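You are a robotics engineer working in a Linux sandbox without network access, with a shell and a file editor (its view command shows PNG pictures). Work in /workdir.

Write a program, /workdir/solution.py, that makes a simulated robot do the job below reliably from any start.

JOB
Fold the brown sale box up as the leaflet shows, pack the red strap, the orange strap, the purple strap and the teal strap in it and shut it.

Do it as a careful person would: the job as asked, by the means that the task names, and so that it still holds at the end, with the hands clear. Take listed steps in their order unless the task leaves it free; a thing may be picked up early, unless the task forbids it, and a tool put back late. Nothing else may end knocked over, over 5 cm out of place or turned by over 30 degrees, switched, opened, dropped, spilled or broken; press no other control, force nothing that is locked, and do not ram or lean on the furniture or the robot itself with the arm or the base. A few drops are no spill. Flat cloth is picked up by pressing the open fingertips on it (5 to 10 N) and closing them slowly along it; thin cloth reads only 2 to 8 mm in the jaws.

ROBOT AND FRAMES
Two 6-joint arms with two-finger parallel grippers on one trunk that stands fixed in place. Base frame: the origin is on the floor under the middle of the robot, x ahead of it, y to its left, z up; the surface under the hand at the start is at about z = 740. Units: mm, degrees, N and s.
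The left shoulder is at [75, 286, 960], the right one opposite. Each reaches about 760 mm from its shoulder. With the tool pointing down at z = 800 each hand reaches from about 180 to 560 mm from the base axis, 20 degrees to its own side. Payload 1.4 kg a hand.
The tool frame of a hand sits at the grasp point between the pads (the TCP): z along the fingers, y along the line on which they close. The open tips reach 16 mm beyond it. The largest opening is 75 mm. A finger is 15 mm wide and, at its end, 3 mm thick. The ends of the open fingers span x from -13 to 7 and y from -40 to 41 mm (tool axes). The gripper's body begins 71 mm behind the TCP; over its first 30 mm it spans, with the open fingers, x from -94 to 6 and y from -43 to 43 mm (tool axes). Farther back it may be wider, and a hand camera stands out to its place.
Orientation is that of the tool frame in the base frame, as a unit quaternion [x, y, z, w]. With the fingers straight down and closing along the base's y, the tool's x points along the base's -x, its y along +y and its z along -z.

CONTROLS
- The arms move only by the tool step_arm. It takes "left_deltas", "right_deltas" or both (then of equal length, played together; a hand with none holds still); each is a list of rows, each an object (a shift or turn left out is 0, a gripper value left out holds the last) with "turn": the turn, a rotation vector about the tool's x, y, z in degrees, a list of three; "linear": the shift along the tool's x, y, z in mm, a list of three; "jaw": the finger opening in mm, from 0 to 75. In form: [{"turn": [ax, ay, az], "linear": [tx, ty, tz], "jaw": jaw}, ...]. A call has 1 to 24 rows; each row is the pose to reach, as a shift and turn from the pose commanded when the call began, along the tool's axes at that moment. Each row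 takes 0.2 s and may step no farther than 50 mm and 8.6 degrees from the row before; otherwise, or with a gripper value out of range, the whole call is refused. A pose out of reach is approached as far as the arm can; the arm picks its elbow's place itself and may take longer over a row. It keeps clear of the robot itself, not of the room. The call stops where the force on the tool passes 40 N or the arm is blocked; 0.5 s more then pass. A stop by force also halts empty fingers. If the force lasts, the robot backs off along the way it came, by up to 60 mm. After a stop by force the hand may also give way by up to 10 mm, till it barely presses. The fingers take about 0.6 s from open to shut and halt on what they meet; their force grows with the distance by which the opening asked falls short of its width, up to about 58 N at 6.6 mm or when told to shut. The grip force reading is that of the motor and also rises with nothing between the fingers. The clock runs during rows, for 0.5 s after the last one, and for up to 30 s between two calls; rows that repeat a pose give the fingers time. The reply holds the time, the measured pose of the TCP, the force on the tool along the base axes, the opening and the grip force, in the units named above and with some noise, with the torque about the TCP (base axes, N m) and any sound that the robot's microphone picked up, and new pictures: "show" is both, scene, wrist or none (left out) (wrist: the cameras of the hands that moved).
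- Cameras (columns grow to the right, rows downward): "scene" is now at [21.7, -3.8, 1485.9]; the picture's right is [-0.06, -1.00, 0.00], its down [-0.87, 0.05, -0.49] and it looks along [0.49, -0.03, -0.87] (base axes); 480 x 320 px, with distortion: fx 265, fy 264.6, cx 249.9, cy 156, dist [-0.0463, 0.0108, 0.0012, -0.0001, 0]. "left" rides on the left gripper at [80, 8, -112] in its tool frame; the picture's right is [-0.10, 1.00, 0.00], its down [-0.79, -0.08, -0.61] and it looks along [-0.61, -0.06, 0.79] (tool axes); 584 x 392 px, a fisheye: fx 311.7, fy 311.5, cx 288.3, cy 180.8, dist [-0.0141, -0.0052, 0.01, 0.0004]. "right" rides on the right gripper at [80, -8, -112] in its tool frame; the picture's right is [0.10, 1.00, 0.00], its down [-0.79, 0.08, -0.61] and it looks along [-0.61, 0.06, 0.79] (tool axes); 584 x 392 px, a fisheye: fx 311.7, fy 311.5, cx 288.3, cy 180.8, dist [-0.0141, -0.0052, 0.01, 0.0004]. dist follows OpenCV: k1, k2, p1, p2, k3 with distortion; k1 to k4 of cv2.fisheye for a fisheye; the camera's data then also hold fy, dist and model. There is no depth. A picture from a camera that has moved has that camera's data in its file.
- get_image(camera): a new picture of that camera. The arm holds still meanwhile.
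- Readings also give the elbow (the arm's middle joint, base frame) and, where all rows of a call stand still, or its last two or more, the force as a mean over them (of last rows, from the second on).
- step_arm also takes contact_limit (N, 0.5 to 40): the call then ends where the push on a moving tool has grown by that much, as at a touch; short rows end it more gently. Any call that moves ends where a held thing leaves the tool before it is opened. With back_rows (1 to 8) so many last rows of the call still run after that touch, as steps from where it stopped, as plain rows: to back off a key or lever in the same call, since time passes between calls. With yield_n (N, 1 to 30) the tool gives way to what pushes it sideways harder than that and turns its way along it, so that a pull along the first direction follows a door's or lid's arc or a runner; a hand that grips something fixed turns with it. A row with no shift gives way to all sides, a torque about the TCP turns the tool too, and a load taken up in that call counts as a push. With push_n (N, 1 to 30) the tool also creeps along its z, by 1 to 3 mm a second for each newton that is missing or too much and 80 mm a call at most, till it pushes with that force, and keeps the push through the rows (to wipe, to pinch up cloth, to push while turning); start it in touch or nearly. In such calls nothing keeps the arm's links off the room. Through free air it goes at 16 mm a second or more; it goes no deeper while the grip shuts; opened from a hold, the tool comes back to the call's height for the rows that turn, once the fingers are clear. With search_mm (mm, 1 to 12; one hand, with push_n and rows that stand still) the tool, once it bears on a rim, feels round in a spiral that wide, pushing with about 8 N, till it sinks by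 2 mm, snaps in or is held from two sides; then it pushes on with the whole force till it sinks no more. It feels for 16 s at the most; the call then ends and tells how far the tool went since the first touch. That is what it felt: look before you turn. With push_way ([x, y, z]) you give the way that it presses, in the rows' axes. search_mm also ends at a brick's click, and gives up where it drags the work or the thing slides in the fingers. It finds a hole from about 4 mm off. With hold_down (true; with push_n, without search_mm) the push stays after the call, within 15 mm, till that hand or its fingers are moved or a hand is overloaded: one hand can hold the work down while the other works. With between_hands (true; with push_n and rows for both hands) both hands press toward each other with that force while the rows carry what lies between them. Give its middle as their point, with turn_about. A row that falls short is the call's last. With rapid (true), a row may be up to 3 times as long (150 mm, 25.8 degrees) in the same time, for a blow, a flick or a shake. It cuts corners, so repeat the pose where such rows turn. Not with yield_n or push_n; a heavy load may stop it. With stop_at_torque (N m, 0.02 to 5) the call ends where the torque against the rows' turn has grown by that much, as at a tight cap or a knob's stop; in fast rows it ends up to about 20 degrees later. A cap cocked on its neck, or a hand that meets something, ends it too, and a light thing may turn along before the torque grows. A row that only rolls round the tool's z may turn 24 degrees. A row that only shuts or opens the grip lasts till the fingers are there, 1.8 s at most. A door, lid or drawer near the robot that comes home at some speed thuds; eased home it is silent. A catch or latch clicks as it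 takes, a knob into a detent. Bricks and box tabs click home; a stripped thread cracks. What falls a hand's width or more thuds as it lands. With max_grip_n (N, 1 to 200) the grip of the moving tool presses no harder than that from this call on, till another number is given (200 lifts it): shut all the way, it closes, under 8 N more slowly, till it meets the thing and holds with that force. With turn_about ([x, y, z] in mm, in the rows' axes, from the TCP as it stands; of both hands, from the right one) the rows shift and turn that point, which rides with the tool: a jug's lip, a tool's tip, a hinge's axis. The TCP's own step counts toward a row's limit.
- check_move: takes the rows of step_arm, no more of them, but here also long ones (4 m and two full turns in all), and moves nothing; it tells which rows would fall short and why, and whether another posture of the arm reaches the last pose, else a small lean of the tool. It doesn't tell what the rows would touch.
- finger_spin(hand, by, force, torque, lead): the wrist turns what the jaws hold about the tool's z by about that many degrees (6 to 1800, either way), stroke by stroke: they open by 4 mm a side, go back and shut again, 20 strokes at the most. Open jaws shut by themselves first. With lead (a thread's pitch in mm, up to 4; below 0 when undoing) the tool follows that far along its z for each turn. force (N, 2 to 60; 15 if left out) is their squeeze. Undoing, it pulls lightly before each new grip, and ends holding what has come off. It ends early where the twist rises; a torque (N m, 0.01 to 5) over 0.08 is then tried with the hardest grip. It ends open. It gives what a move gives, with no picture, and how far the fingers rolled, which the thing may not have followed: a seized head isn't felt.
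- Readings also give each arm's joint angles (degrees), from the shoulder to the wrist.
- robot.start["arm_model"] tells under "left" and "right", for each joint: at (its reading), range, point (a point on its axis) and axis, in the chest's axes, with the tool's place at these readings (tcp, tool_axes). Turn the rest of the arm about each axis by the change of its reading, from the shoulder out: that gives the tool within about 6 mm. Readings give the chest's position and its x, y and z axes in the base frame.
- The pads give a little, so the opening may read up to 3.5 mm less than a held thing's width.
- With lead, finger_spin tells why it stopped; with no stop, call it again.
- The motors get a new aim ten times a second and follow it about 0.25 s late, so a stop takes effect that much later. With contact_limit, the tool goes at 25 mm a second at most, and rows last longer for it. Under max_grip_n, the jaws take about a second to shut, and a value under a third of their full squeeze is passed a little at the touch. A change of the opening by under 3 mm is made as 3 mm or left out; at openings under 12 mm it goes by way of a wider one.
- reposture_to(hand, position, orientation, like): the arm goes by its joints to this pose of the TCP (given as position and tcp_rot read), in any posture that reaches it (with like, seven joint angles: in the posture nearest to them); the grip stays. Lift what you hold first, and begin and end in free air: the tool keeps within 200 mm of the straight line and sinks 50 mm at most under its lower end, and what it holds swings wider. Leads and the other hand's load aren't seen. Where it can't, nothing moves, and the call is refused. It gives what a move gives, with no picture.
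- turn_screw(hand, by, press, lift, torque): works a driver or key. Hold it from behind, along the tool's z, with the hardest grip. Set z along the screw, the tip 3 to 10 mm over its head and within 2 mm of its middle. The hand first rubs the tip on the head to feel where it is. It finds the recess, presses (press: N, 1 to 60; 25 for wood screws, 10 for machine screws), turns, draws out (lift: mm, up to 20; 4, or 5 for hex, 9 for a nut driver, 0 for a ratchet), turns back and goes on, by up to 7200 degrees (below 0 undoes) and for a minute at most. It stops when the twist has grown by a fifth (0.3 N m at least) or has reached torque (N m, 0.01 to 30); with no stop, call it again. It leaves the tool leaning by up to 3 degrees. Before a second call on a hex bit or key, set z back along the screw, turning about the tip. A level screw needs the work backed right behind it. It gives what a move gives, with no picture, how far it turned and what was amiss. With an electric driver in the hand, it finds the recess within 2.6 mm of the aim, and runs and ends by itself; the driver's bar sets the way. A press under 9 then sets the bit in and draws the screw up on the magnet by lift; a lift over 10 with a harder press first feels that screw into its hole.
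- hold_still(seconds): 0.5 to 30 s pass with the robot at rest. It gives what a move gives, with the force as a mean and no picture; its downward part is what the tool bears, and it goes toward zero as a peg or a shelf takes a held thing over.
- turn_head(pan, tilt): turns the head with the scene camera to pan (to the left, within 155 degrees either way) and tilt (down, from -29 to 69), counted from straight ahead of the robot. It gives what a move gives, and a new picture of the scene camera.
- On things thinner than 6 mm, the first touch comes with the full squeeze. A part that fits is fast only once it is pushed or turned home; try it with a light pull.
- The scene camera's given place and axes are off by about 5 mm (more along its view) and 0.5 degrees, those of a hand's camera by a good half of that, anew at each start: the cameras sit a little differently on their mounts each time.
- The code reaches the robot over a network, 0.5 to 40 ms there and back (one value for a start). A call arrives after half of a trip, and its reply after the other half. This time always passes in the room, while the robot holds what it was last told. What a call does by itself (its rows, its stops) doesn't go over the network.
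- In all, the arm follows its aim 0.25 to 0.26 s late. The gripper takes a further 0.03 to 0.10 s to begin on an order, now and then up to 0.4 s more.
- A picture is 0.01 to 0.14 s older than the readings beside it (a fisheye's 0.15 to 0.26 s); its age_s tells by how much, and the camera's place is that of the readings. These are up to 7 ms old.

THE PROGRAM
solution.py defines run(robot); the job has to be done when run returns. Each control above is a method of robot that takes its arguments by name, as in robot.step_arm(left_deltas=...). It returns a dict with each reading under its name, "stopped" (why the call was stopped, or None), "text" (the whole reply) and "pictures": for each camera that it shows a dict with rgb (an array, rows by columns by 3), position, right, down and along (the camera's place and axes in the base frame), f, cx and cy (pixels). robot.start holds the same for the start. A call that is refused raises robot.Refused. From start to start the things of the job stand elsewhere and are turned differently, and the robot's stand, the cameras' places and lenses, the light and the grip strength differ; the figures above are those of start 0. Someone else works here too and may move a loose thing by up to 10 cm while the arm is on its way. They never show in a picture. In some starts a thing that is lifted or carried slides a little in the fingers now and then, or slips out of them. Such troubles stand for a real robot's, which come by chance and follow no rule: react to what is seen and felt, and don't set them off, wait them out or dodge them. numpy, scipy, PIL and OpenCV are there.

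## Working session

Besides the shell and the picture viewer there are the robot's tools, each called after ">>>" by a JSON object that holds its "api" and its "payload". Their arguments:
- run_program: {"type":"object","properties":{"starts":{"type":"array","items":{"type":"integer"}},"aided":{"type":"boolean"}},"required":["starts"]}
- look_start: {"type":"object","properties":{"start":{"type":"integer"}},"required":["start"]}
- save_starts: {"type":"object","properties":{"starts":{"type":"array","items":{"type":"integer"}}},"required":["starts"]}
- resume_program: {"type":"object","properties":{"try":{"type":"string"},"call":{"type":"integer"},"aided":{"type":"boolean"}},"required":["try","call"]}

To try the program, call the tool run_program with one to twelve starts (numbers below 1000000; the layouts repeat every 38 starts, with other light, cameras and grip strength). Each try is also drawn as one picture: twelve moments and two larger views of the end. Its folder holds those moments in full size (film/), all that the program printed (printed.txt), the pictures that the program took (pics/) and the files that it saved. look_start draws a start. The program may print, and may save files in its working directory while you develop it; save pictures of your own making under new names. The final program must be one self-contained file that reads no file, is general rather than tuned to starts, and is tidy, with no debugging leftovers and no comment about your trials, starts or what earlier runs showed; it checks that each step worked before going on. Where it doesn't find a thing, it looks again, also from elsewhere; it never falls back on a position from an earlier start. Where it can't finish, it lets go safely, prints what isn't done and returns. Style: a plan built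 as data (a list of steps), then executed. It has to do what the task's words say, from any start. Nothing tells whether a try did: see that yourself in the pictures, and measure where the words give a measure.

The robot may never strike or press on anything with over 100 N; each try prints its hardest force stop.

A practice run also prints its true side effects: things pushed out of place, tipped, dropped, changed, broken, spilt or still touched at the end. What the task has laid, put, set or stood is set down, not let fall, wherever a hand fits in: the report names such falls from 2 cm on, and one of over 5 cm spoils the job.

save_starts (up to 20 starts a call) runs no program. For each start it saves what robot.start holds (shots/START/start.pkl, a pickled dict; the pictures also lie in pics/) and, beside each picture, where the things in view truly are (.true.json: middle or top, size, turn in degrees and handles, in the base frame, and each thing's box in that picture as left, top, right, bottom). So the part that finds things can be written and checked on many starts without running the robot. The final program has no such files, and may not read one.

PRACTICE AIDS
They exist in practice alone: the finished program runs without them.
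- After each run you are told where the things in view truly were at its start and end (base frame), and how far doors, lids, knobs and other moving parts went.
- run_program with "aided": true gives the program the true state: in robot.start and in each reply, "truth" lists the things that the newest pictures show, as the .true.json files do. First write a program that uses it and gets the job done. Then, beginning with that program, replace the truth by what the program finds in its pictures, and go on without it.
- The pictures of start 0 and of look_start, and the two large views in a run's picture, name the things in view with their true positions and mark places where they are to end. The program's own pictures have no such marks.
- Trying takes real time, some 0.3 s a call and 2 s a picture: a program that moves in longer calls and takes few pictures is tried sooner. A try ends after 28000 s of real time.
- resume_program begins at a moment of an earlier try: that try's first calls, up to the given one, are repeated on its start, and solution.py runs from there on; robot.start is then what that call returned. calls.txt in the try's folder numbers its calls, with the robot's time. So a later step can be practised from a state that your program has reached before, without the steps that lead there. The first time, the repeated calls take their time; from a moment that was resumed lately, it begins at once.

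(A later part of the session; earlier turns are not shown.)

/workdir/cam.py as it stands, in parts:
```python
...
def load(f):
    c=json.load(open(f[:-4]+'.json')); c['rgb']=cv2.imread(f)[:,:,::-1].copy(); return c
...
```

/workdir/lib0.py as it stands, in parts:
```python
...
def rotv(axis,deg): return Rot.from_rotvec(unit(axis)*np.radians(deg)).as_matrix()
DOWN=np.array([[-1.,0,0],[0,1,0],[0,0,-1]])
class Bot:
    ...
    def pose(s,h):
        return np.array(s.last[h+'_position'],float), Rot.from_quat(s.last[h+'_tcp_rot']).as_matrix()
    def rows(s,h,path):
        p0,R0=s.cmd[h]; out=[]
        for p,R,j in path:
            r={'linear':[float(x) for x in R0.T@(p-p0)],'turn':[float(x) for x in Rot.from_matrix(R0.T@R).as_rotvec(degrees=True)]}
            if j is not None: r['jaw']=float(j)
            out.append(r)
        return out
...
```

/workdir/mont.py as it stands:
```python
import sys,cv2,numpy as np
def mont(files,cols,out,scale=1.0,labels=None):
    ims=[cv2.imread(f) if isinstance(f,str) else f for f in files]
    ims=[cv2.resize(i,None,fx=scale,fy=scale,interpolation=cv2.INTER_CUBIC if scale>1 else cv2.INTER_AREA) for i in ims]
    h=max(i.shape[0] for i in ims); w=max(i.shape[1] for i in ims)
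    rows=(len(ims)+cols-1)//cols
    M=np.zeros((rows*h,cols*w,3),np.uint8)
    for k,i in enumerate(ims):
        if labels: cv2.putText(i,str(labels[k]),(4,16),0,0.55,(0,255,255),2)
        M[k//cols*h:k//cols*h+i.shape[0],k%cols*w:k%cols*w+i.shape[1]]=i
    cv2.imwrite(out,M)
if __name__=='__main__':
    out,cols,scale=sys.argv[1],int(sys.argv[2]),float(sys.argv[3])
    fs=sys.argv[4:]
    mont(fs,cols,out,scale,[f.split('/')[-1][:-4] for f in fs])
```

View /workdir/v/a.png

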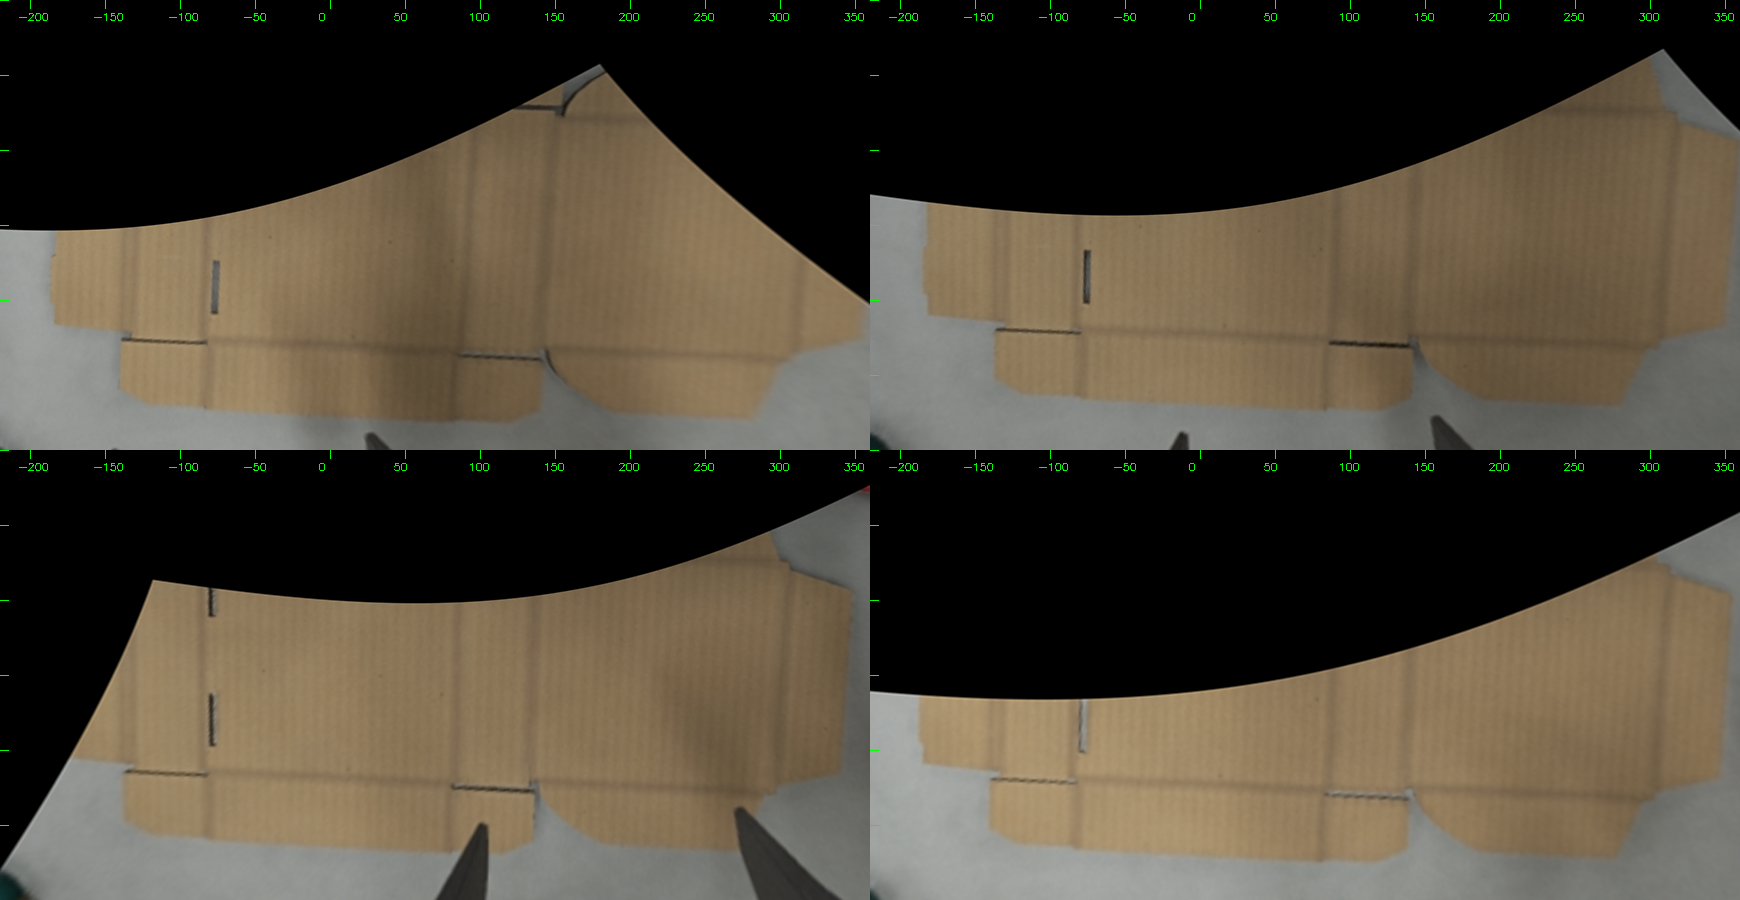

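```bash
cd /workdir; python3 -c "
import cv2,glob
for f in sorted(glob.glob('runs/005_start4/film/*'))[:1]+['runs/005_start4/film.png']: print(f,cv2.imread(f).shape)
im=cv2.imread('runs/005_start4/film.png'); cv2.imwrite('v/a.png',cv2.resize(im,None,fx=0.7,fy=0.7,interpolation=cv2.INTER_AREA))
"
cat > kin.py <<'E'
import numpy as np
from scipy.spatial.transform import Rotation as Rot
class Kin:
    def __init__(s,start,h):
        m=start['arm_model'][h]; k=[0,1,3,4,5,6]
        A=np.array(start['chest axes'],float).T; c=np.array(start['chest position'],float)
        s.at=np.array(m['at'])[k]; s.rng=np.array(m['range'])[k]
        s.pt=np.array(m['point'])[k]@A.T+c; s.ax=np.array(m['axis'])[k]@A.T
        s.ax/=np.linalg.norm(s.ax,axis=1)[:,None]
        s.p0=A@np.array(m['tcp'])+c; s.R0=Rot.from_matrix(A@np.array(m['tool_axes']).T).as_matrix()
    def fk(s,q,full=False):
        R=np.eye(3); t=np.zeros(3); P=[];X=[]
        Rs=Rot.from_rotvec(s.ax*np.radians(q-s.at)[:,None]).as_matrix()
        for i in range(6):
            P.append(R@s.pt[i]+t); X.append(R@s.ax[i])
            t=t+R@(s.pt[i]-Rs[i]@s.pt[i]); R=R@Rs[i]
        if full: return R@s.p0+t,R@s.R0,np.array(P),np.array(X)
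        return R@s.p0+t,R@s.R0
    def ik(s,p,R,q=None):
        q=np.array([0,20,80,50,90,0.]) if q is None else np.array(q,float)
        for it in range(40):
            pp,RR,P,X=s.fk(q,True)
            e=np.r_[p-pp,200*Rot.from_matrix(R@RR.T).as_rotvec()]
            if np.linalg.norm(e)<0.05: break
            J=np.r_[np.cross(X,pp-P).T,200*X.T]
            d=np.degrees(np.linalg.solve(J.T@J+25*np.eye(6),J.T@e))
            q=q+d*min(1,25/np.abs(d).max())
            q[2]=max(q[2],14)
        return q,np.linalg.norm(e),np.minimum(q-s.rng[:,0],s.rng[:,1]-q)
E
python3 - <<'E'
import pickle,numpy as np
from kin import *
from lib0 import *
st=pickle.load(open('shots/0/start.pkl','rb'))
K=Kin(st,'right')
for q in [[29.1,25.0,69.7,63.3,101.3,26.5],[26.5,60.6,22.3,78.4,98.6,25.4],[0,0,90,0,90,0],[0,0,90,88,90,0]]:
    p,R,P,X=K.fk(np.array(q),True); print(p,Rot.from_matrix(R).as_quat().round(3).tolist()); 
print(P)
for z in (756,):
  for tilt in (0,15,30):
    print('tilt out',tilt)
    for y in (-300,-200,-100,0,100):
        row=[]
        for x in range(200,700,50):
            az=np.degrees(np.arctan2(y+300,x-60)); R=rotv([0,0,1],az)@rotv([0,1,0],-tilt)@DOWN
            q,e,m=K.ik(np.array([x,y,z]),R)
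            row.append('%4d'%m.min() if e<1 else '   -')
        print(y,' '.join(row))
E
```

```text
runs/005_start4/film/00_0s.png (400, 640, 3)
runs/005_start4/film.png (1000, 1280, 3)
[ 446.3 -100.2 1001. ] [-0.003, 0.977, 0.003, 0.213]
[533.2 -71.  938.3] [0.003, 0.984, 0.004, 0.178]
[ 565.5 -299.8 1240.2] [0.0, 0.707, 0.0, 0.707]
[ 289.6 -299.8 1042.4] [0.0, 1.0, 0.0, 0.017]
[[  60.2 -299.8  919.2]
 [  80.2 -299.8  960.1]
 [  80.2 -299.8 1224.1]
 [ 325.1 -299.8 1284.1]
 [ 367.3 -299.9 1211.5]
 [ 329.  -299.8 1174.9]]
tilt out 0
-300   19   30   43   56   52   44   33   11    -    -
-200   26   36   48   56   50   41   30    -    -    -
-100   44   52   56   50   43   34   17    -    -    -
0   53   50   45   38   30    -    -    -    -    -
100   37   32   25    -    -    -    -    -    -    -
tilt out 15
-300    5   16   27   39   52   67   61   51   36    -
-200   12   21   32   44   56   66   59   49   28    -
-100   28   36   45   56   68   61   52   40    -    -
0   50   57   65   64   58   50   39    -    -    -
100   63   60   56   50   42    -    -    -    -    -
tilt out 30
-300   -8    1   12   24   36   49   63   71   62   49
-200   -2    6   17   28   39   52   66   70   60   43
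-100   13   20   29   39   50   62   73   64   53    -
0   34   40   47   56   67   71   64   54   15    -
100   58   64   71   71   65   58   46    -    -    -
```

View /workdir/v/a.png

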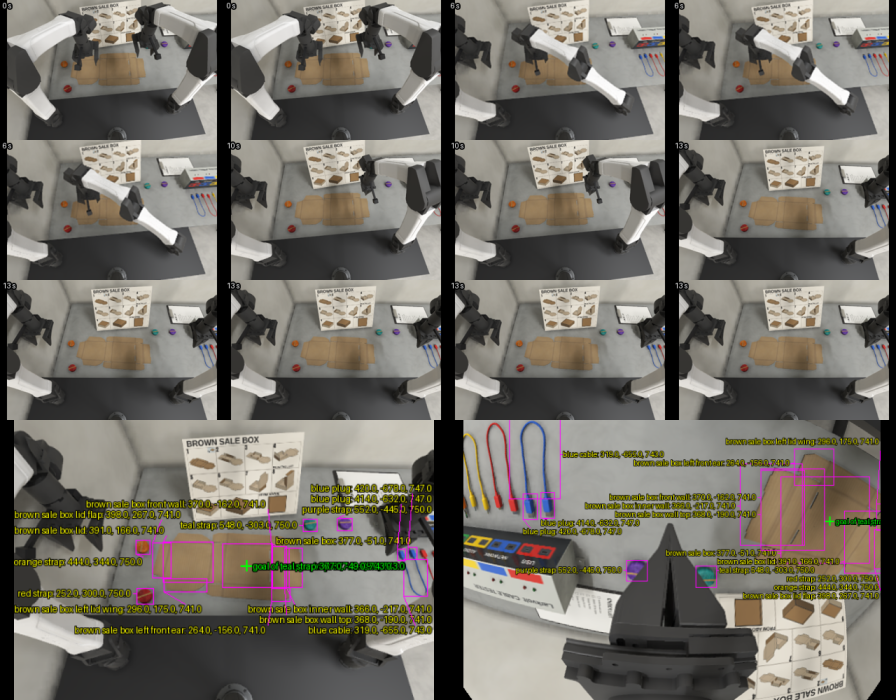

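```bash
cd /workdir; (cat lib0.py; sed -n '3,$p' kin.py; cat <<'E'
def Rz(d): return rotv([0,0,1],d)
def tool(az,toward=0,tilt=0):
    a=np.radians(toward)
    return rotv([np.sin(a),-np.cos(a),0],tilt)@Rz(az)@DOWN
TIP=np.array([-3.,0,16])
SHORT={'left front ear':'LFE','right front ear':'RFE','left back ear':'LBE','right back ear':'RBE','left side':'LS','right side':'RS','front wall':'FW','wall top':'WT','inner wall':'IW','back wall':'BW','lid':'LID','left lid wing':'LW','right lid wing':'RW','lid flap':'FL'}
class X(Bot):
    def __init__(s,robot):
        super().__init__(robot); s.K={h:Kin(robot.start,h) for h in s.cmd} if 'arm_model' in robot.start else None
        s.tr(robot.start,True)
    def tr(s,r,upd=False):
        out=[]
        for t in r.get('truth',[]):
            n=t['name'][15:]
            if t['name']=='brown sale box':
                out.insert(0,'box %s yaw %s tilt %s'%(t['centre'],t['yaw'],t['tilt']))
                if upd: s.o=np.array(t['centre'][:2]+[740.]); s.yaw=t['yaw']; s.B=Rz(s.yaw)
            elif n in SHORT and 'now' in t: out.append('%s %.0f'%(SHORT[n],t['now']))
        return ' '.join(out)
    def W(s,p): return s.o+s.B@np.array(p,float)
    def tip(s,h):
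        p,R=s.pose(h); return s.B.T@(p+R@TIP-s.o)
    def path(s,h,pts,step=40,**kw):
        p0,R0=s.cmd[h]; t0=p0+R0@TIP; rows=[]
        for pt in pts:
            t=s.W(pt[0]); R=R0 if len(pt)<2 or pt[1] is None else s.B@pt[1]; j=pt[2] if len(pt)>2 else None
            rv=Rot.from_matrix(R0.T@R).as_rotvec()
            n=int(max(1,np.ceil(np.linalg.norm(t-t0)/step),np.ceil(np.degrees(np.linalg.norm(rv))/8)))
            for k in range(1,n+1):
                Rk=R0@Rot.from_rotvec(rv*k/n).as_matrix(); rows.append((t0+(t-t0)*k/n-Rk@TIP,Rk,j))
            t0,R0=t,R
        for i in range(0,len(rows),24):
            part=rows[i:i+24]; k2=dict(kw)
            if i+24<len(rows): k2.pop('show',None)
            s.last=s.r.step_arm(**{h+'_deltas':s.rows(h,part)},**k2)
            s.cmd[h]=part[-1][:2]
            bad=[l for l in s.last['text'].split('\n') if 'reach' in l or 'sound' in l or 'heard' in l]
            if bad: print('  !!',bad)
            if s.last['stopped'] or any('reach' in l for l in bad):
                print('  STOP',s.last['stopped']); s.cmd[h]=s.pose(h); break
        return s.last
    def log(s,h,tag=''):
        p,R=s.cmd[h]
        print(tag,h[0],'cmd',s.B.T@(p+R@TIP-s.o),'tip',s.tip(h),'F',s.B.T@np.array(s.last[h+'_force']),'w',s.last[h+'_grip_width'],'|',s.tr(s.last))
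    def mv(s,h,p,R=None,jaw=None,tag='',**kw):
        s.path(h,[(p,R,jaw)],**kw); s.log(h,tag)
    def look(s,cam='scene',upd=False):
        r=s.r.get_image(camera=cam); print('   look',cam,s.tr(r,upd)); return r
E
) > lib1.py
cat lib1.py > solution.py; cat >> solution.py <<'E'
def run(robot):
    b=X(robot)
    H=tool(-60,-90,25); Wk=tool(90,70,20)
    b.mv('left',[0,55,120],H,30)
    b.mv('right',[-150,-45,120],Wk,0)
    b.mv('left',[0,55,20])
    for z in (10,3,-4,-11): b.mv('left',[0,55,z],step=5)
    b.mv('right',[-150,-45,20])
    for z in (10,3,-4): b.mv('right',[-150,-45,z],step=5)
    b.mv('right',[-140,-45,-2],step=5,show='both')
    for x in (-134,-128,-122): b.mv('right',[x,-45,-2],step=5)
    for x,z in ((-122,6),(-121,14),(-118,22),(-108,30)): b.mv('right',[x,-45,z],step=5,show='wrist')
    for x,z in ((-90,35),(-80,35)):
        b.mv('right',[x,-45,z],step=8,show='wrist')
    b.mv('right',[-140,-45,35],show='both')
    b.mv('right',[-60,-45,30],step=10,show='wrist')
    b.mv('right',[-120,-45,30],show='wrist')
    b.mv('right',[-80,-45,33],step=10)
    b.mv('right',[-50,-45,18],step=10,show='wrist')
    b.mv('right',[-80,-45,38],step=10)
    b.mv('right',[-120,-45,38],show='wrist')
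    for t in (2,10,30):
        robot.hold_still(seconds=t); b.look('right')
E
```

```text
(no output)
```

>>> {"api": "run_program", "payload": {"starts": [4], "aided": true}}

```text
start 4: the program ran to its end; ended at 76 s after 34 calls; force stops 0; side effects: sale box is still touched; picture: runs/006_start4/film.png
truly, at the start (base frame, mm): brown sale box middle [377.0, -51.0, 741.0], turned -4.0 degrees; red strap middle [252.0, 300.0, 750.0], turned 112.0 degrees; brown sale box inside top [377.0, -49.0, 743.0], turned -4.0 degrees; orange strap middle [444.0, 344.0, 750.0], turned 3.0 degrees; purple strap middle [552.0, -445.0, 750.0], turned -88.0 degrees; teal strap middle [548.0, -303.0, 750.0], turned -80.0 degrees; brown sale box wall top middle [368.0, -190.0, 741.0], turned to -0.0 degrees (shut 90.0, open 0.0); brown sale box inner wall middle [366.0, -217.0, 741.0], turned to 0.0 degrees (shut 90.0, open 0.0); brown sale box front wall middle [370.0, -162.0, 741.0], turned to -0.0 degrees (shut 90.0, open 0.0); brown sale box left lid wing middle [296.0, 175.0, 741.0], turned to 0.0 degrees (shut 90.0, open 0.0); brown sale box left back ear middle [279.0, 66.0, 741.0], turned to 0.0 degrees (shut 90.0, open 0.0); brown sale box left front ear middle [264.0, -156.0, 741.0], turned to -0.0 degrees (shut 90.0, open 0.0); brown sale box lid middle [391.0, 166.0, 741.0], turned to 0.0 degrees (shut 90.0, open 0.0); brown sale box back wall middle [384.0, 60.0, 741.0], turned to -0.0 degrees (shut 90.0, open 0.0); brown sale box right front ear middle [475.0, -170.0, 741.0], turned to -0.0 degrees (shut 90.0, open 0.0); brown sale box left side middle [271.0, -44.0, 741.0], turned to 0.0 degrees (shut 90.0, open 0.0)
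truly, at the end (base frame, mm): brown sale box middle [378.0, -53.0, 741.0], turned -4.0 degrees; red strap middle [252.0, 300.0, 750.0], turned 112.0 degrees; brown sale box inside top [378.0, -52.0, 743.0], turned -4.0 degrees; orange strap middle [444.0, 344.0, 750.0], turned 3.0 degrees; purple strap middle [552.0, -445.0, 750.0], turned -88.0 degrees; teal strap middle [548.0, -303.0, 750.0], turned -80.0 degrees; brown sale box back wall middle [386.0, 58.0, 741.0], turned to 0.0 degrees (shut 90.0, open 0.0); brown sale box left side middle [272.0, -46.0, 742.0], turned to 0.0 degrees (shut 90.0, open 0.0); brown sale box left front ear middle [265.0, -158.0, 742.0], turned to -0.0 degrees (shut 90.0, open 0.0); brown sale box right back ear middle [491.0, 50.0, 741.0], turned to 0.0 degrees (shut 90.0, open 0.0); brown sale box left back ear middle [280.0, 64.0, 742.0], turned to 0.0 degrees (shut 90.0, open 0.0); brown sale box right side middle [484.0, -60.0, 741.0], turned to 0.0 degrees (shut 90.0, open 0.0); brown sale box lid middle [393.0, 163.0, 742.0], turned to -0.0 degrees (shut 90.0, open 0.0); brown sale box front wall middle [371.0, -164.0, 742.0], turned to -0.0 degrees (shut 90.0, open 0.0); brown sale box wall top middle [369.0, -192.0, 742.0], turned to -0.0 degrees (shut 90.0, open 0.0); brown sale box right lid wing middle [489.0, 160.0, 741.0], turned to 0.0 degrees (shut 90.0, open 0.0)
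truly, parts that move: brown sale box wall top turns from 90 (shut) to 0 (open) degrees: -0 at the start, -0 to -0 on the way, -0 at the end; brown sale box inner wall turns from 90 (shut) to 0 (open) degrees: 0 at the start, 0 to 0 on the way, 0 at the end; brown sale box front wall turns from 90 (shut) to 0 (open) degrees: -0 at the start, -0 to -0 on the way, -0 at the end; brown sale box left lid wing turns from 90 (shut) to 0 (open) degrees: 0 at the start, 0 to 0 on the way, 0 at the end; brown sale box left back ear turns from 90 (shut) to 0 (open) degrees: 0 at the start, 0 to 0 on the way, 0 at the end; brown sale box left front ear turns from 90 (shut) to 0 (open) degrees: -0 at the start, -0 to -0 on the way, -0 at the end; brown sale box lid turns from 90 (shut) to 0 (open) degrees: 0 at the start, 0 to 0 on the way, -0 at the end; brown sale box back wall turns from 90 (shut) to 0 (open) degrees: -0 at the start, -0 to -0 on the way, 0 at the end
 FW -0 WT -0 RW 0
 r cmd [-121.  -45.   14.] tip [-130.4  -48.5    8.7] F [-0.9 -0.6 -2.9] w 0.0 | box [377.0, -52.0, 741.0] yaw -4.0 tilt 0 BW 0 LS 0 LFE -0 RBE 0 LBE 0 RS 0 FW -0 LID -0 WT -0 RW 0
 r cmd [-118.  -45.   22.] tip [-124.   -46.1   17.2] F [-1.   0.6 -2.2] w 0.0 | box [377.0, -52.0, 741.0] yaw -4.0 tilt 0 BW 0 LS 0 LFE -0 RBE 0 LBE 0 RS 0 FW -0 LID -0 WT -0 IW -0
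 r cmd [-108.  -45.   30.] tip [-112.1  -47.4   25.2] F [-0.9  0.6 -2.9] w 0.0 | box [377.0, -52.0, 741.0] yaw -4.0 tilt 0 BW 0 LS 0 LFE -0 RBE 0 LBE 0 RS 0 FW -0 LID -0 WT -0 IW -0
 r cmd [-90. -45.  35.] tip [-91.5 -46.1  34.8] F [-1.8 -0.  -0.8] w 0.0 | box [377.0, -52.0, 741.0] yaw -4.0 tilt 0 BW 0 LS 0 LFE -0 RBE 0 LBE 0 FW -0 RS 0 WT -0 LID -0 IW -0
 r cmd [-80. -45.  35.] tip [-80.2 -45.   35.9] F [-2.9 -1.6  0.2] w 0.0 | box [377.0, -52.0, 741.0] yaw -4.0 tilt 0 BW 0 LS 0 LFE -0 RBE 0 FW -0 LBE 0 RS 0 WT -0 LID -0 IW -0
 r cmd [-140.  -45.   35.] tip [-140.9  -46.    33.2] F [ 2.2  1.3 -3.3] w 0.0 | box [377.0, -52.0, 741.0] yaw -4.0 tilt 0 BW 0 LS 0 LFE -0 RBE 0 LBE 0 RS 0 LID -0 FW -0 WT -0 RW 0
 r cmd [-60. -45.  30.] tip [-59.8 -44.2  32. ] F [-1.5 -1.5  0.9] w 0.0 | box [377.0, -52.0, 741.0] yaw -4.0 tilt 0 BW 0 LS 0 LFE -0 FW -0 RBE 0 WT -0 LBE 0 RS 0 IW 0 LID -0
 r cmd [-120.  -45.   30.] tip [-121.2  -46.1   28.9] F [ 3.   2.  -3.3] w 0.0 | box [377.0, -52.0, 741.0] yaw -4.0 tilt 0 BW 0 LS 0 LFE -0 RBE 0 LBE 0 RS 0 FW -0 LID -0 WT -0 IW 0
 r cmd [-80. -45.  33.] tip [-80.  -45.2  33.9] F [-3.  -1.5  0.3] w 0.0 | box [377.0, -52.0, 741.0] yaw -4.0 tilt 0 BW 0 LS 0 LFE -0 RBE 0 FW -0 LBE 0 RS 0 WT -0 LID -0 IW 0
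 r cmd [-50. -45.  18.] tip [-53.6 -48.2  17.5] F [-2.5 -1.2  1.3] w 0.0 | box [377.0, -52.0, 741.0] yaw -4.0 tilt 0 BW 0 LS 0 LFE -0 FW -0 WT -0 RBE 0 LBE 0 RS 0 IW 0 LID -0
 r cmd [-80. -45.  38.] tip [-77.2 -41.3  35.6] F [ 3.   1.7 -2.7] w 0.0 | box [378.0, -52.0, 741.0] yaw -4.0 tilt 0 BW 0 LS 0 LFE -0 RBE 0 FW -0 LBE 0 RS 0 WT -0 LID -0 IW 0
 r cmd [-120.  -45.   38.] tip [-121.   -45.    36.3] F [ 3.5  3.3 -1.7] w 0.0 | box [378.0, -52.0, 741.0] yaw -4.0 tilt 0 BW 0 LS 0 LFE -0 RBE 0 LBE 0 RS 0 FW -0 LID -0 WT -0 RW 0
   look right box [378.0, -52.0, 741.0] yaw -4.0 tilt 0 BW 0 LS 0 LFE -0 RBE 0 LBE 0 RS 0 FW -0 LID -0 WT -0 RW 0
   look right box [378.0, -52.0, 741.0] yaw -4.0 tilt 0 BW 0 LS 0 LFE -0 RBE 0 LBE 0 RS 0 FW -0 LID -0 WT -0 RW 0
   look right box [378.0, -53.0, 741.0] yaw -4.0 tilt 0 BW 0 LS 0 LFE -0 RBE 0 LBE 0 RS 0 LID -0 FW -0 WT -0 RW 0
```

```bash
cd /workdir; cut -c1-110 runs/006_start4/printed.txt | head -20; ls runs/006_start4/pics/*.png | xargs -n1 basename | tr '\n' ' '; python3 mont.py v/a.png 3 1 $(ls runs/006_start4/pics/*.png | sed -n '4,9p')
```

```text
 l cmd [  0.  55. 120.] tip [ -2.3  60.5 122.3] F [-5.3  2.  -0.9] w 30.4 | box [377.0, -51.0, 741.0] yaw -4.0
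 r cmd [-150.  -45.  120.] tip [-148.9  -45.8  119.1] F [1.9 2.4 1. ] w 0.0 | box [377.0, -51.0, 741.0] yaw -4
 l cmd [ 0. 55. 20.] tip [ 4.5 55.6 27.3] F [-0.1 -0.1  1.8] w 30.4 | box [377.0, -51.0, 741.0] yaw -4.0 tilt 
 l cmd [ 0. 55. 10.] tip [ 4.6 55.  17.5] F [ 0.  -0.3  1. ] w 30.4 | box [377.0, -51.0, 741.0] yaw -4.0 tilt 
 l cmd [ 0. 55.  3.] tip [ 4.  55.2 12.6] F [1.  0.6 2.9] w 30.4 | box [377.0, -51.0, 741.0] yaw -4.0 tilt 0 B
 l cmd [ 0. 55. -4.] tip [ 4.3 55.8 11.9] F [-2.4  2.   6.8] w 30.4 | box [377.0, -51.0, 741.0] yaw -4.0 tilt 
 l cmd [  0.  55. -11.] tip [ 3.8 55.4 11.3] F [-2.2  2.3 11.5] w 30.4 | box [377.0, -51.0, 741.0] yaw -4.0 ti
 r cmd [-150.  -45.   20.] tip [-147.6  -43.    24.7] F [-1.6  0.2  2.8] w 0.0 | box [377.0, -51.0, 741.0] yaw
 r cmd [-150.  -45.   10.] tip [-148.4  -43.7   13.6] F [-0.2 -0.2  1.7] w 0.0 | box [377.0, -51.0, 741.0] yaw
 r cmd [-150.  -45.    3.] tip [-148.   -43.5    6.3] F [-0.4  2.1 -0.2] w 0.0 | box [377.0, -51.0, 741.0] yaw
 r cmd [-150.  -45.   -4.] tip [-148.5  -43.1    2.3] F [-2.4 -1.8  8.9] w 0.0 | box [377.0, -51.0, 741.0] yaw
 r cmd [-140.  -45.   -2.] tip [-147.1  -43.8    2.3] F [-5.6 -1.5  9.9] w 0.0 | box [377.0, -51.0, 741.0] yaw
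 r cmd [-134.  -45.   -2.] tip [-146.6  -43.9    2.4] F [-7.1 -2.1  9.4] w 0.0 | box [377.0, -51.0, 741.0] yaw
 r cmd [-128.  -45.   -2.] tip [-146.4  -43.8    2.4] F [-6.6 -3.2 11.8] w 0.0 | box [377.0, -51.0, 741.0] yaw
 r cmd [-122.  -45.   -2.] tip [-146.3  -44.1    2.7] F [-8.9 -2.6 12.4] w 0.0 | box [377.0, -51.0, 741.0] yaw
 r cmd [-122.  -45.    6.] tip [-134.3  -48.5    4.2] F [-1.8 -1.   0.5] w 0.0 | box [377.0, -51.0, 741.0] yaw
 r cmd [-121.  -45.   14.] tip [-130.4  -48.5    8.7] F [-0.9 -0.6 -2.9] w 0.0 | box [377.0, -52.0, 741.0] yaw
 r cmd [-118.  -45.   22.] tip [-124.   -46.1   17.2] F [-1.   0.6 -2.2] w 0.0 | box [377.0, -52.0, 741.0] yaw
 r cmd [-108.  -45.   30.] tip [-112.1  -47.4   25.2] F [-0.9  0.6 -2.9] w 0.0 | box [377.0, -52.0, 741.0] yaw
 r cmd [-90. -45.  35.] tip [-91.5 -46.1  34.8] F [-1.8 -0.  -0.8] w 0.0 | box [377.0, -52.0, 741.0] yaw -4.0 
000_left.png 000_right.png 000_scene.png 014_right.png 014_scene.png 018_right.png 019_right.png 020_right.png 022_right.png 023_right.png 024_right.png 025_right.png 025_scene.png 026_right.png 027_right.png 029_right.png 032_right.png 034_right.png 037_right.png 040_right.png 
```

View /workdir/v/a.png

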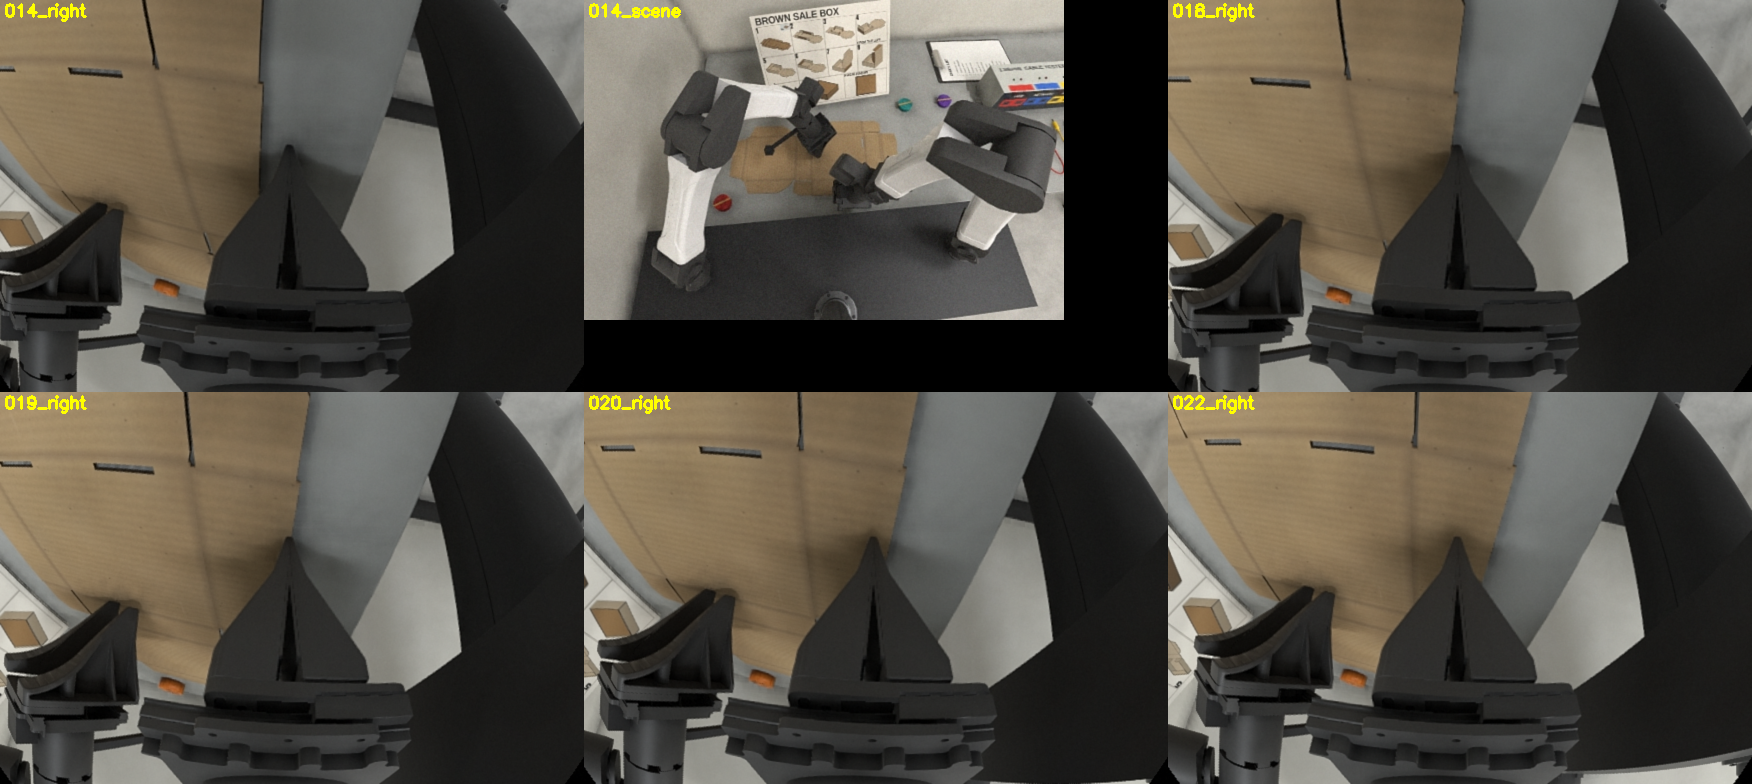

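```bash
cd /workdir; python3 - <<'E'
s=open('lib1.py').read()
s=s.replace("""out.insert(0,'box %s yaw %s tilt %s'%(t['centre'],t['yaw'],t['tilt']))""","""out.insert(0,'box %d %d %d y%d t%d'%(*t['centre'],t['yaw'],t['tilt']))""")
s=s.replace("elif n in SHORT and 'now' in t:","elif n in SHORT and 'now' in t and abs(t['now'])>0.6:")
s=s.replace("""print(tag,h[0],'cmd',s.B.T@(p+R@TIP-s.o),'tip',s.tip(h),'F',s.B.T@np.array(s.last[h+'_force']),'w',s.last[h+'_grip_width'],'|',s.tr(s.last))""",
"""f=lambda v:'%.0f,%.0f,%.0f'%tuple(v)
        print(tag,h[0],f(s.B.T@(p+R@TIP-s.o)),'tip %.1f,%.1f,%.1f'%tuple(s.tip(h)),'F',f(s.B.T@np.array(s.last[h+'_force'])),'w%.0f'%s.last[h+'_grip_width'],s.tr(s.last))""")
open('lib1.py','w').write(s)
E
cat lib1.py > solution.py; cat >> solution.py <<'E'
def run(robot):
    b=X(robot)
    H=tool(-60,-90,25); Wk=tool(90,70,20)
    b.mv('left',[0,55,120],H,30)
    b.mv('right',[-150,-45,120],Wk,0)
    b.mv('left',[0,55,20])
    b.mv('left',[0,55,-11],step=5)
    b.mv('right',[-138,-45,20])
    b.mv('right',[-138,-45,-2],step=5)
    for x in (-130,-122,-114): b.mv('right',[x,-45,0],step=3)
    b.look('right')
    for x,z in ((-112,4),(-110,8),(-110,14),(-108,22),(-100,30)): b.mv('right',[x,-45,z],step=3)
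    b.look('right')
    for x,z in ((-90,35),(-80,35)):
        b.mv('right',[x,-45,z],step=8)
    b.mv('right',[-140,-45,35],show='wrist')
    b.mv('right',[-60,-45,30],step=10)
    b.mv('right',[-120,-45,30])
    b.mv('right',[-80,-45,33],step=10)
    b.mv('right',[-50,-45,18],step=10,show='wrist')
    b.mv('right',[-80,-45,38],step=10)
    b.mv('right',[-120,-45,38],show='wrist')
    for t in (2,10,30):
        print(b.tr(robot.hold_still(seconds=t)))
    b.look('right')
E
```

```text
(no output)
```

>>> {"api": "run_program", "payload": {"starts": [4], "aided": true}}

```text
start 4: the program ran to its end; ended at 74 s after 29 calls; force stops 0; side effects: sale box is still touched; picture: runs/007_start4/film.png
truly, at the start (base frame, mm): brown sale box middle [377.0, -51.0, 741.0], turned -4.0 degrees; red strap middle [252.0, 300.0, 750.0], turned 112.0 degrees; brown sale box inside top [377.0, -49.0, 743.0], turned -4.0 degrees; orange strap middle [444.0, 344.0, 750.0], turned 3.0 degrees; purple strap middle [552.0, -445.0, 750.0], turned -88.0 degrees; teal strap middle [548.0, -303.0, 750.0], turned -80.0 degrees; brown sale box wall top middle [368.0, -190.0, 741.0], turned to -0.0 degrees (shut 90.0, open 0.0); brown sale box inner wall middle [366.0, -217.0, 741.0], turned to 0.0 degrees (shut 90.0, open 0.0); brown sale box front wall middle [370.0, -162.0, 741.0], turned to -0.0 degrees (shut 90.0, open 0.0); brown sale box left lid wing middle [296.0, 175.0, 741.0], turned to 0.0 degrees (shut 90.0, open 0.0); brown sale box left back ear middle [279.0, 66.0, 741.0], turned to 0.0 degrees (shut 90.0, open 0.0); brown sale box left front ear middle [264.0, -156.0, 741.0], turned to -0.0 degrees (shut 90.0, open 0.0); brown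 sale box lid middle [391.0, 166.0, 741.0], turned to 0.0 degrees (shut 90.0, open 0.0); brown sale box back wall middle [384.0, 60.0, 741.0], turned to -0.0 degrees (shut 90.0, open 0.0); brown sale box right front ear middle [475.0, -170.0, 741.0], turned to -0.0 degrees (shut 90.0, open 0.0); brown sale box left side middle [271.0, -44.0, 741.0], turned to 0.0 degrees (shut 90.0, open 0.0)
truly, at the end (base frame, mm): brown sale box middle [385.0, -56.0, 741.0], turned -1.0 degrees; red strap middle [252.0, 300.0, 750.0], turned 112.0 degrees; brown sale box inside top [385.0, -55.0, 743.0], turned -1.0 degrees; orange strap middle [444.0, 344.0, 750.0], turned 3.0 degrees; purple strap middle [552.0, -445.0, 750.0], turned -88.0 degrees; teal strap middle [548.0, -303.0, 750.0], turned -80.0 degrees; brown sale box back wall middle [387.0, 55.0, 741.0], turned to 0.0 degrees (shut 90.0, open 0.0); brown sale box left side middle [279.0, -54.0, 742.0], turned to 0.0 degrees (shut 90.0, open 0.0); brown sale box left front ear middle [276.0, -166.0, 742.0], turned to 0.0 degrees (shut 90.0, open 0.0); brown sale box right back ear middle [493.0, 52.0, 742.0], turned to 0.0 degrees (shut 90.0, open 0.0); brown sale box left back ear middle [281.0, 57.0, 742.0], turned to 0.0 degrees (shut 90.0, open 0.0); brown sale box right side middle [491.0, -59.0, 742.0], turned to 0.0 degrees (shut 90.0, open 0.0); brown sale box lid middle [390.0, 161.0, 742.0], turned to -0.0 degrees (shut 90.0, open 0.0); brown sale box front wall middle [382.0, -167.0, 742.0], turned to -0.0 degrees (shut 90.0, open 0.0); brown sale box wall top middle [382.0, -195.0, 742.0], turned to -0.0 degrees (shut 90.0, open 0.0); brown sale box right lid wing middle [486.0, 162.0, 742.0], turned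 to 0.0 degrees (shut 90.0, open 0.0)
truly, parts that move: brown sale box wall top turns from 90 (shut) to 0 (open) degrees: -0 at the start, -0 to -0 on the way, -0 at the end; brown sale box inner wall turns from 90 (shut) to 0 (open) degrees: 0 at the start, 0 to 0 on the way, -0 at the end; brown sale box front wall turns from 90 (shut) to 0 (open) degrees: -0 at the start, -0 to -0 on the way, -0 at the end; brown sale box left lid wing turns from 90 (shut) to 0 (open) degrees: 0 at the start, 0 to 0 on the way, 0 at the end; brown sale box left back ear turns from 90 (shut) to 0 (open) degrees: 0 at the start, 0 to 0 on the way, 0 at the end; brown sale box left front ear turns from 90 (shut) to 0 (open) degrees: -0 at the start, -0 to -0 on the way, 0 at the end; brown sale box lid turns from 90 (shut) to 0 (open) degrees: 0 at the start, 0 to 0 on the way, -0 at the end; brown sale box back wall turns from 90 (shut) to 0 (open) degrees: -0 at the start, -0 to -0 on the way, 0 at the end
 l 0,55,120 tip -2.3,60.5,122.3 F -5,2,-1 w30 box 377 -51 741 y-4 t0
 r -150,-45,120 tip -148.9,-45.8,119.1 F 2,2,1 w0 box 377 -51 741 y-4 t0
 l 0,55,20 tip 4.5,55.6,27.3 F -0,-0,2 w30 box 377 -51 741 y-4 t0
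 l 0,55,-11 tip 4.4,55.0,11.0 F -5,3,10 w30 box 377 -51 741 y-4 t0
 r -138,-45,20 tip -137.0,-41.9,23.8 F -1,-0,2 w0 box 377 -51 741 y-4 t0
 r -138,-45,-2 tip -136.3,-43.0,2.3 F -1,1,6 w0 box 377 -51 741 y-4 t0
 r -130,-45,0 tip -135.8,-43.1,2.3 F -5,-2,4 w0 box 377 -51 741 y-4 t0
 r -122,-45,0 tip -135.1,-43.6,2.3 F -6,-2,5 w0 box 377 -51 741 y-4 t0
 r -114,-45,0 tip -134.6,-43.7,2.6 F -8,-2,8 w0 box 377 -51 741 y-4 t0
   look right box 377 -51 741 y-4 t0
 r -112,-45,4 tip -128.0,-48.7,2.8 F -4,-2,2 w0 box 382 -54 741 y-2 t0
 r -110,-45,8 tip -125.3,-50.2,3.6 F -3,-1,0 w0 box 384 -55 741 y-1 t0
 r -110,-45,14 tip -121.5,-50.4,7.9 F -1,1,-4 w0 box 384 -55 741 y-1 t0
 r -108,-45,22 tip -114.2,-46.2,16.0 F -1,0,-3 w0 box 384 -55 741 y-1 t0
 r -100,-45,30 tip -105.3,-47.4,24.6 F -1,0,-2 w0 box 384 -55 741 y-1 t0
   look right box 384 -55 741 y-1 t0
 r -90,-45,35 tip -94.2,-47.7,30.0 F -1,-1,-2 w0 box 384 -55 741 y-1 t0
 r -80,-45,35 tip -80.8,-45.7,35.6 F -3,-2,0 w0 box 384 -55 741 y-1 t0
 r -140,-45,35 tip -140.4,-45.9,33.6 F 2,2,-1 w0 box 384 -55 741 y-1 t0
 r -60,-45,30 tip -61.0,-45.8,31.7 F -3,-3,1 w0 box 384 -55 741 y-1 t0
 r -120,-45,30 tip -120.9,-45.7,27.4 F 4,3,-2 w0 box 384 -55 741 y-1 t0
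 r -80,-45,33 tip -80.5,-46.0,34.3 F -2,-1,0 w0 box 384 -55 741 y-1 t0
 r -50,-45,18 tip -54.1,-49.0,18.4 F -4,-2,2 w0 box 384 -55 741 y-1 t0
 r -80,-45,38 tip -76.9,-42.7,36.2 F 2,2,-1 w0 box 384 -55 741 y-1 t0
 r -120,-45,38 tip -120.5,-45.0,35.9 F 3,3,-3 w0 box 384 -55 741 y-1 t0
box 384 -55 741 y-1 t0
box 384 -55 741 y-1 t0
box 385 -56 741 y-1 t0
   look right box 385 -56 741 y-1 t0
```

```bash
cd /workdir; cat > last.sh <<'E'
#!/bin/bash
# prints newest run dir
ls -d /workdir/runs/* | sort | tail -1
E
chmod +x last.sh; head -8 $(./last.sh)/printed.txt
```

```text
 l 0,55,120 tip -2.3,60.5,122.3 F -5,2,-1 w30 box 377 -51 741 y-4 t0
 r -150,-45,120 tip -148.9,-45.8,119.1 F 2,2,1 w0 box 377 -51 741 y-4 t0
 l 0,55,20 tip 4.5,55.6,27.3 F -0,-0,2 w30 box 377 -51 741 y-4 t0
 l 0,55,-11 tip 4.4,55.0,11.0 F -5,3,10 w30 box 377 -51 741 y-4 t0
 r -138,-45,20 tip -137.0,-41.9,23.8 F -1,-0,2 w0 box 377 -51 741 y-4 t0
 r -138,-45,-2 tip -136.3,-43.0,2.3 F -1,1,6 w0 box 377 -51 741 y-4 t0
 r -130,-45,0 tip -135.8,-43.1,2.3 F -5,-2,4 w0 box 377 -51 741 y-4 t0
 r -122,-45,0 tip -135.1,-43.6,2.3 F -6,-2,5 w0 box 377 -51 741 y-4 t0
```

```bash
cd /workdir; python3 - <<'E'
s=open('lib1.py').read()
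s=s.replace("s.tr(robot.start,True)","s.tr(robot.start,True); s.T={h:TIP.copy() for h in s.cmd}")
s=s.replace("p+R@TIP","p+R@s.T[h]").replace("p0+R0@TIP","p0+R0@s.T[h]").replace("Rk@TIP","Rk@s.T[h]")
open('lib1.py','w').write(s)
E
cat lib1.py > solution.py; cat >> solution.py <<'E'
def run(robot):
    b=X(robot)
    H=tool(-90,-90,30); Wk=rotv([0,1,0],-25)@tool(90,90,25)
    b.mv('left',[0,45,120],H,75)
    b.T['right']=np.array([-3,20.,16])
    print('y_tool',Wk[:,1])
    b.mv('right',[-150,-35,120],Wk,40)
    b.mv('left',[0,45,20])
    b.mv('left',[0,45,-22],step=5)
    b.mv('right',[-138,-35,20],show='both')
    b.mv('right',[-138,-35,0],step=5)
    for x in (-130,-122,-114): b.mv('right',[x,-35,2],step=3)
    b.look('right')
    for x,z in ((-110,5),(-106,8),(-104,14),(-102,22),(-98,30)): b.mv('right',[x,-35,z],step=3,show='wrist')
    for x,z in ((-90,35),(-80,35)):
        b.mv('right',[x,-35,z],75,step=8) if 0 else b.mv('right',[x,-35,z],step=8)
    b.look('right')
    b.mv('right',[-120,-35,35],show='wrist')
E
```

```text
(no output)
```

>>> {"api": "run_program", "payload": {"starts": [4], "aided": true}}

```text
start 4: the program ran to its end; ended at 23 s after 19 calls; force stops 0; side effects: sale box is still touched; picture: runs/008_start4/film.png
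truly, at the start (base frame, mm): brown sale box middle [377.0, -51.0, 741.0], turned -4.0 degrees; red strap middle [252.0, 300.0, 750.0], turned 112.0 degrees; brown sale box inside top [377.0, -49.0, 743.0], turned -4.0 degrees; orange strap middle [444.0, 344.0, 750.0], turned 3.0 degrees; purple strap middle [552.0, -445.0, 750.0], turned -88.0 degrees; teal strap middle [548.0, -303.0, 750.0], turned -80.0 degrees; brown sale box wall top middle [368.0, -190.0, 741.0], turned to -0.0 degrees (shut 90.0, open 0.0); brown sale box inner wall middle [366.0, -217.0, 741.0], turned to 0.0 degrees (shut 90.0, open 0.0); brown sale box front wall middle [370.0, -162.0, 741.0], turned to -0.0 degrees (shut 90.0, open 0.0); brown sale box left lid wing middle [296.0, 175.0, 741.0], turned to 0.0 degrees (shut 90.0, open 0.0); brown sale box left back ear middle [279.0, 66.0, 741.0], turned to 0.0 degrees (shut 90.0, open 0.0); brown sale box left front ear middle [264.0, -156.0, 741.0], turned to -0.0 degrees (shut 90.0, open 0.0); brown sale box lid middle [391.0, 166.0, 741.0], turned to 0.0 degrees (shut 90.0, open 0.0); brown sale box back wall middle [384.0, 60.0, 741.0], turned to -0.0 degrees (shut 90.0, open 0.0); brown sale box right front ear middle [475.0, -170.0, 741.0], turned to -0.0 degrees (shut 90.0, open 0.0); brown sale box left side middle [271.0, -44.0, 741.0], turned to 0.0 degrees (shut 90.0, open 0.0)
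truly, at the end (base frame, mm): brown sale box middle [386.0, -57.0, 741.0], turned -2.0 degrees; red strap middle [252.0, 300.0, 750.0], turned 112.0 degrees; brown sale box inside top [386.0, -55.0, 743.0], turned -2.0 degrees; orange strap middle [444.0, 344.0, 750.0], turned 3.0 degrees; purple strap middle [552.0, -445.0, 750.0], turned -88.0 degrees; teal strap middle [548.0, -303.0, 750.0], turned -80.0 degrees; brown sale box back wall middle [389.0, 54.0, 742.0], turned to 0.0 degrees (shut 90.0, open 0.0); brown sale box left side middle [280.0, -54.0, 741.0], turned to 0.0 degrees (shut 90.0, open 0.0); brown sale box left front ear middle [277.0, -166.0, 742.0], turned to 0.0 degrees (shut 90.0, open 0.0); brown sale box right back ear middle [495.0, 51.0, 742.0], turned to 0.0 degrees (shut 90.0, open 0.0); brown sale box right side middle [492.0, -60.0, 742.0], turned to 0.0 degrees (shut 90.0, open 0.0); brown sale box left back ear middle [284.0, 57.0, 742.0], turned to 0.0 degrees (shut 90.0, open 0.0); brown sale box front wall middle [383.0, -168.0, 742.0], turned to 0.0 degrees (shut 90.0, open 0.0); brown sale box lid middle [393.0, 160.0, 742.0], turned to -0.0 degrees (shut 90.0, open 0.0); brown sale box wall top middle [382.0, -196.0, 742.0], turned to -0.0 degrees (shut 90.0, open 0.0); brown sale box right lid wing middle [489.0, 161.0, 742.0], turned to 0.0 degrees (shut 90.0, open 0.0)
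truly, parts that move: brown sale box wall top turns from 90 (shut) to 0 (open) degrees: -0 at the start, -0 to -0 on the way, -0 at the end; brown sale box inner wall turns from 90 (shut) to 0 (open) degrees: 0 at the start, 0 to 0 on the way, -0 at the end; brown sale box front wall turns from 90 (shut) to 0 (open) degrees: -0 at the start, -0 to -0 on the way, 0 at the end; brown sale box left lid wing turns from 90 (shut) to 0 (open) degrees: 0 at the start, 0 to 0 on the way, 0 at the end; brown sale box left back ear turns from 90 (shut) to 0 (open) degrees: 0 at the start, 0 to 0 on the way, 0 at the end; brown sale box left front ear turns from 90 (shut) to 0 (open) degrees: -0 at the start, -0 to -0 on the way, 0 at the end; brown sale box lid turns from 90 (shut) to 0 (open) degrees: 0 at the start, 0 to 0 on the way, -0 at the end; brown sale box back wall turns from 90 (shut) to 0 (open) degrees: -0 at the start, -0 to -0 on the way, 0 at the end
 l -0,45,120 tip -3.3,49.6,121.3 F -5,2,-1 w75 box 377 -51 741 y-4 t0
y_tool [-0.9  0.  -0.4]
 r -150,-35,120 tip -150.7,-35.4,119.4 F 1,0,1 w40 box 377 -51 741 y-4 t0
 l -0,45,20 tip 4.2,45.3,27.1 F 2,-1,1 w75 box 377 -51 741 y-4 t0
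 l -0,45,-22 tip 5.2,42.2,9.2 F -6,5,16 w75 box 379 -53 741 y-4 t0
 r -138,-35,20 tip -137.5,-32.0,23.0 F -1,1,2 w40 box 379 -53 741 y-4 t0
 r -138,-35,0 tip -136.4,-33.4,2.9 F -1,1,2 w40 box 379 -53 741 y-4 t0
 r -130,-35,2 tip -132.2,-36.0,2.2 F -3,-2,4 w40 box 379 -53 741 y-4 t0
 r -122,-35,2 tip -131.3,-36.1,2.3 F -9,-4,11 w40 box 379 -53 741 y-4 t0
 r -114,-35,2 tip -130.2,-36.3,2.6 F -12,-6,15 w40 box 380 -54 741 y-4 t0
   look right box 380 -54 741 y-4 t0
 r -110,-35,5 tip -128.7,-36.3,2.9 F -9,-3,11 w40 box 381 -54 741 y-3 t0
 r -106,-35,8 tip -128.4,-36.2,3.1 F -9,-3,10 w40 box 381 -55 741 y-3 t0
 r -104,-35,14 tip -123.3,-40.0,3.7 F -4,-1,-4 w40 box 386 -56 741 y-2 t0
 r -102,-35,22 tip -108.0,-35.6,17.0 F -0,0,-2 w40 box 386 -57 741 y-2 t0
 r -98,-35,30 tip -102.8,-36.1,25.8 F -1,0,-3 w40 box 386 -57 741 y-2 t0
 r -90,-35,35 tip -93.2,-37.1,30.5 F -1,-1,-2 w40 box 386 -57 741 y-2 t0
 r -80,-35,35 tip -81.1,-36.2,34.9 F -3,-2,0 w40 box 386 -57 741 y-2 t0
   look right box 386 -57 741 y-2 t0
 r -120,-35,35 tip -118.7,-34.3,33.9 F 1,2,-1 w40 box 386 -57 741 y-2 t0
```

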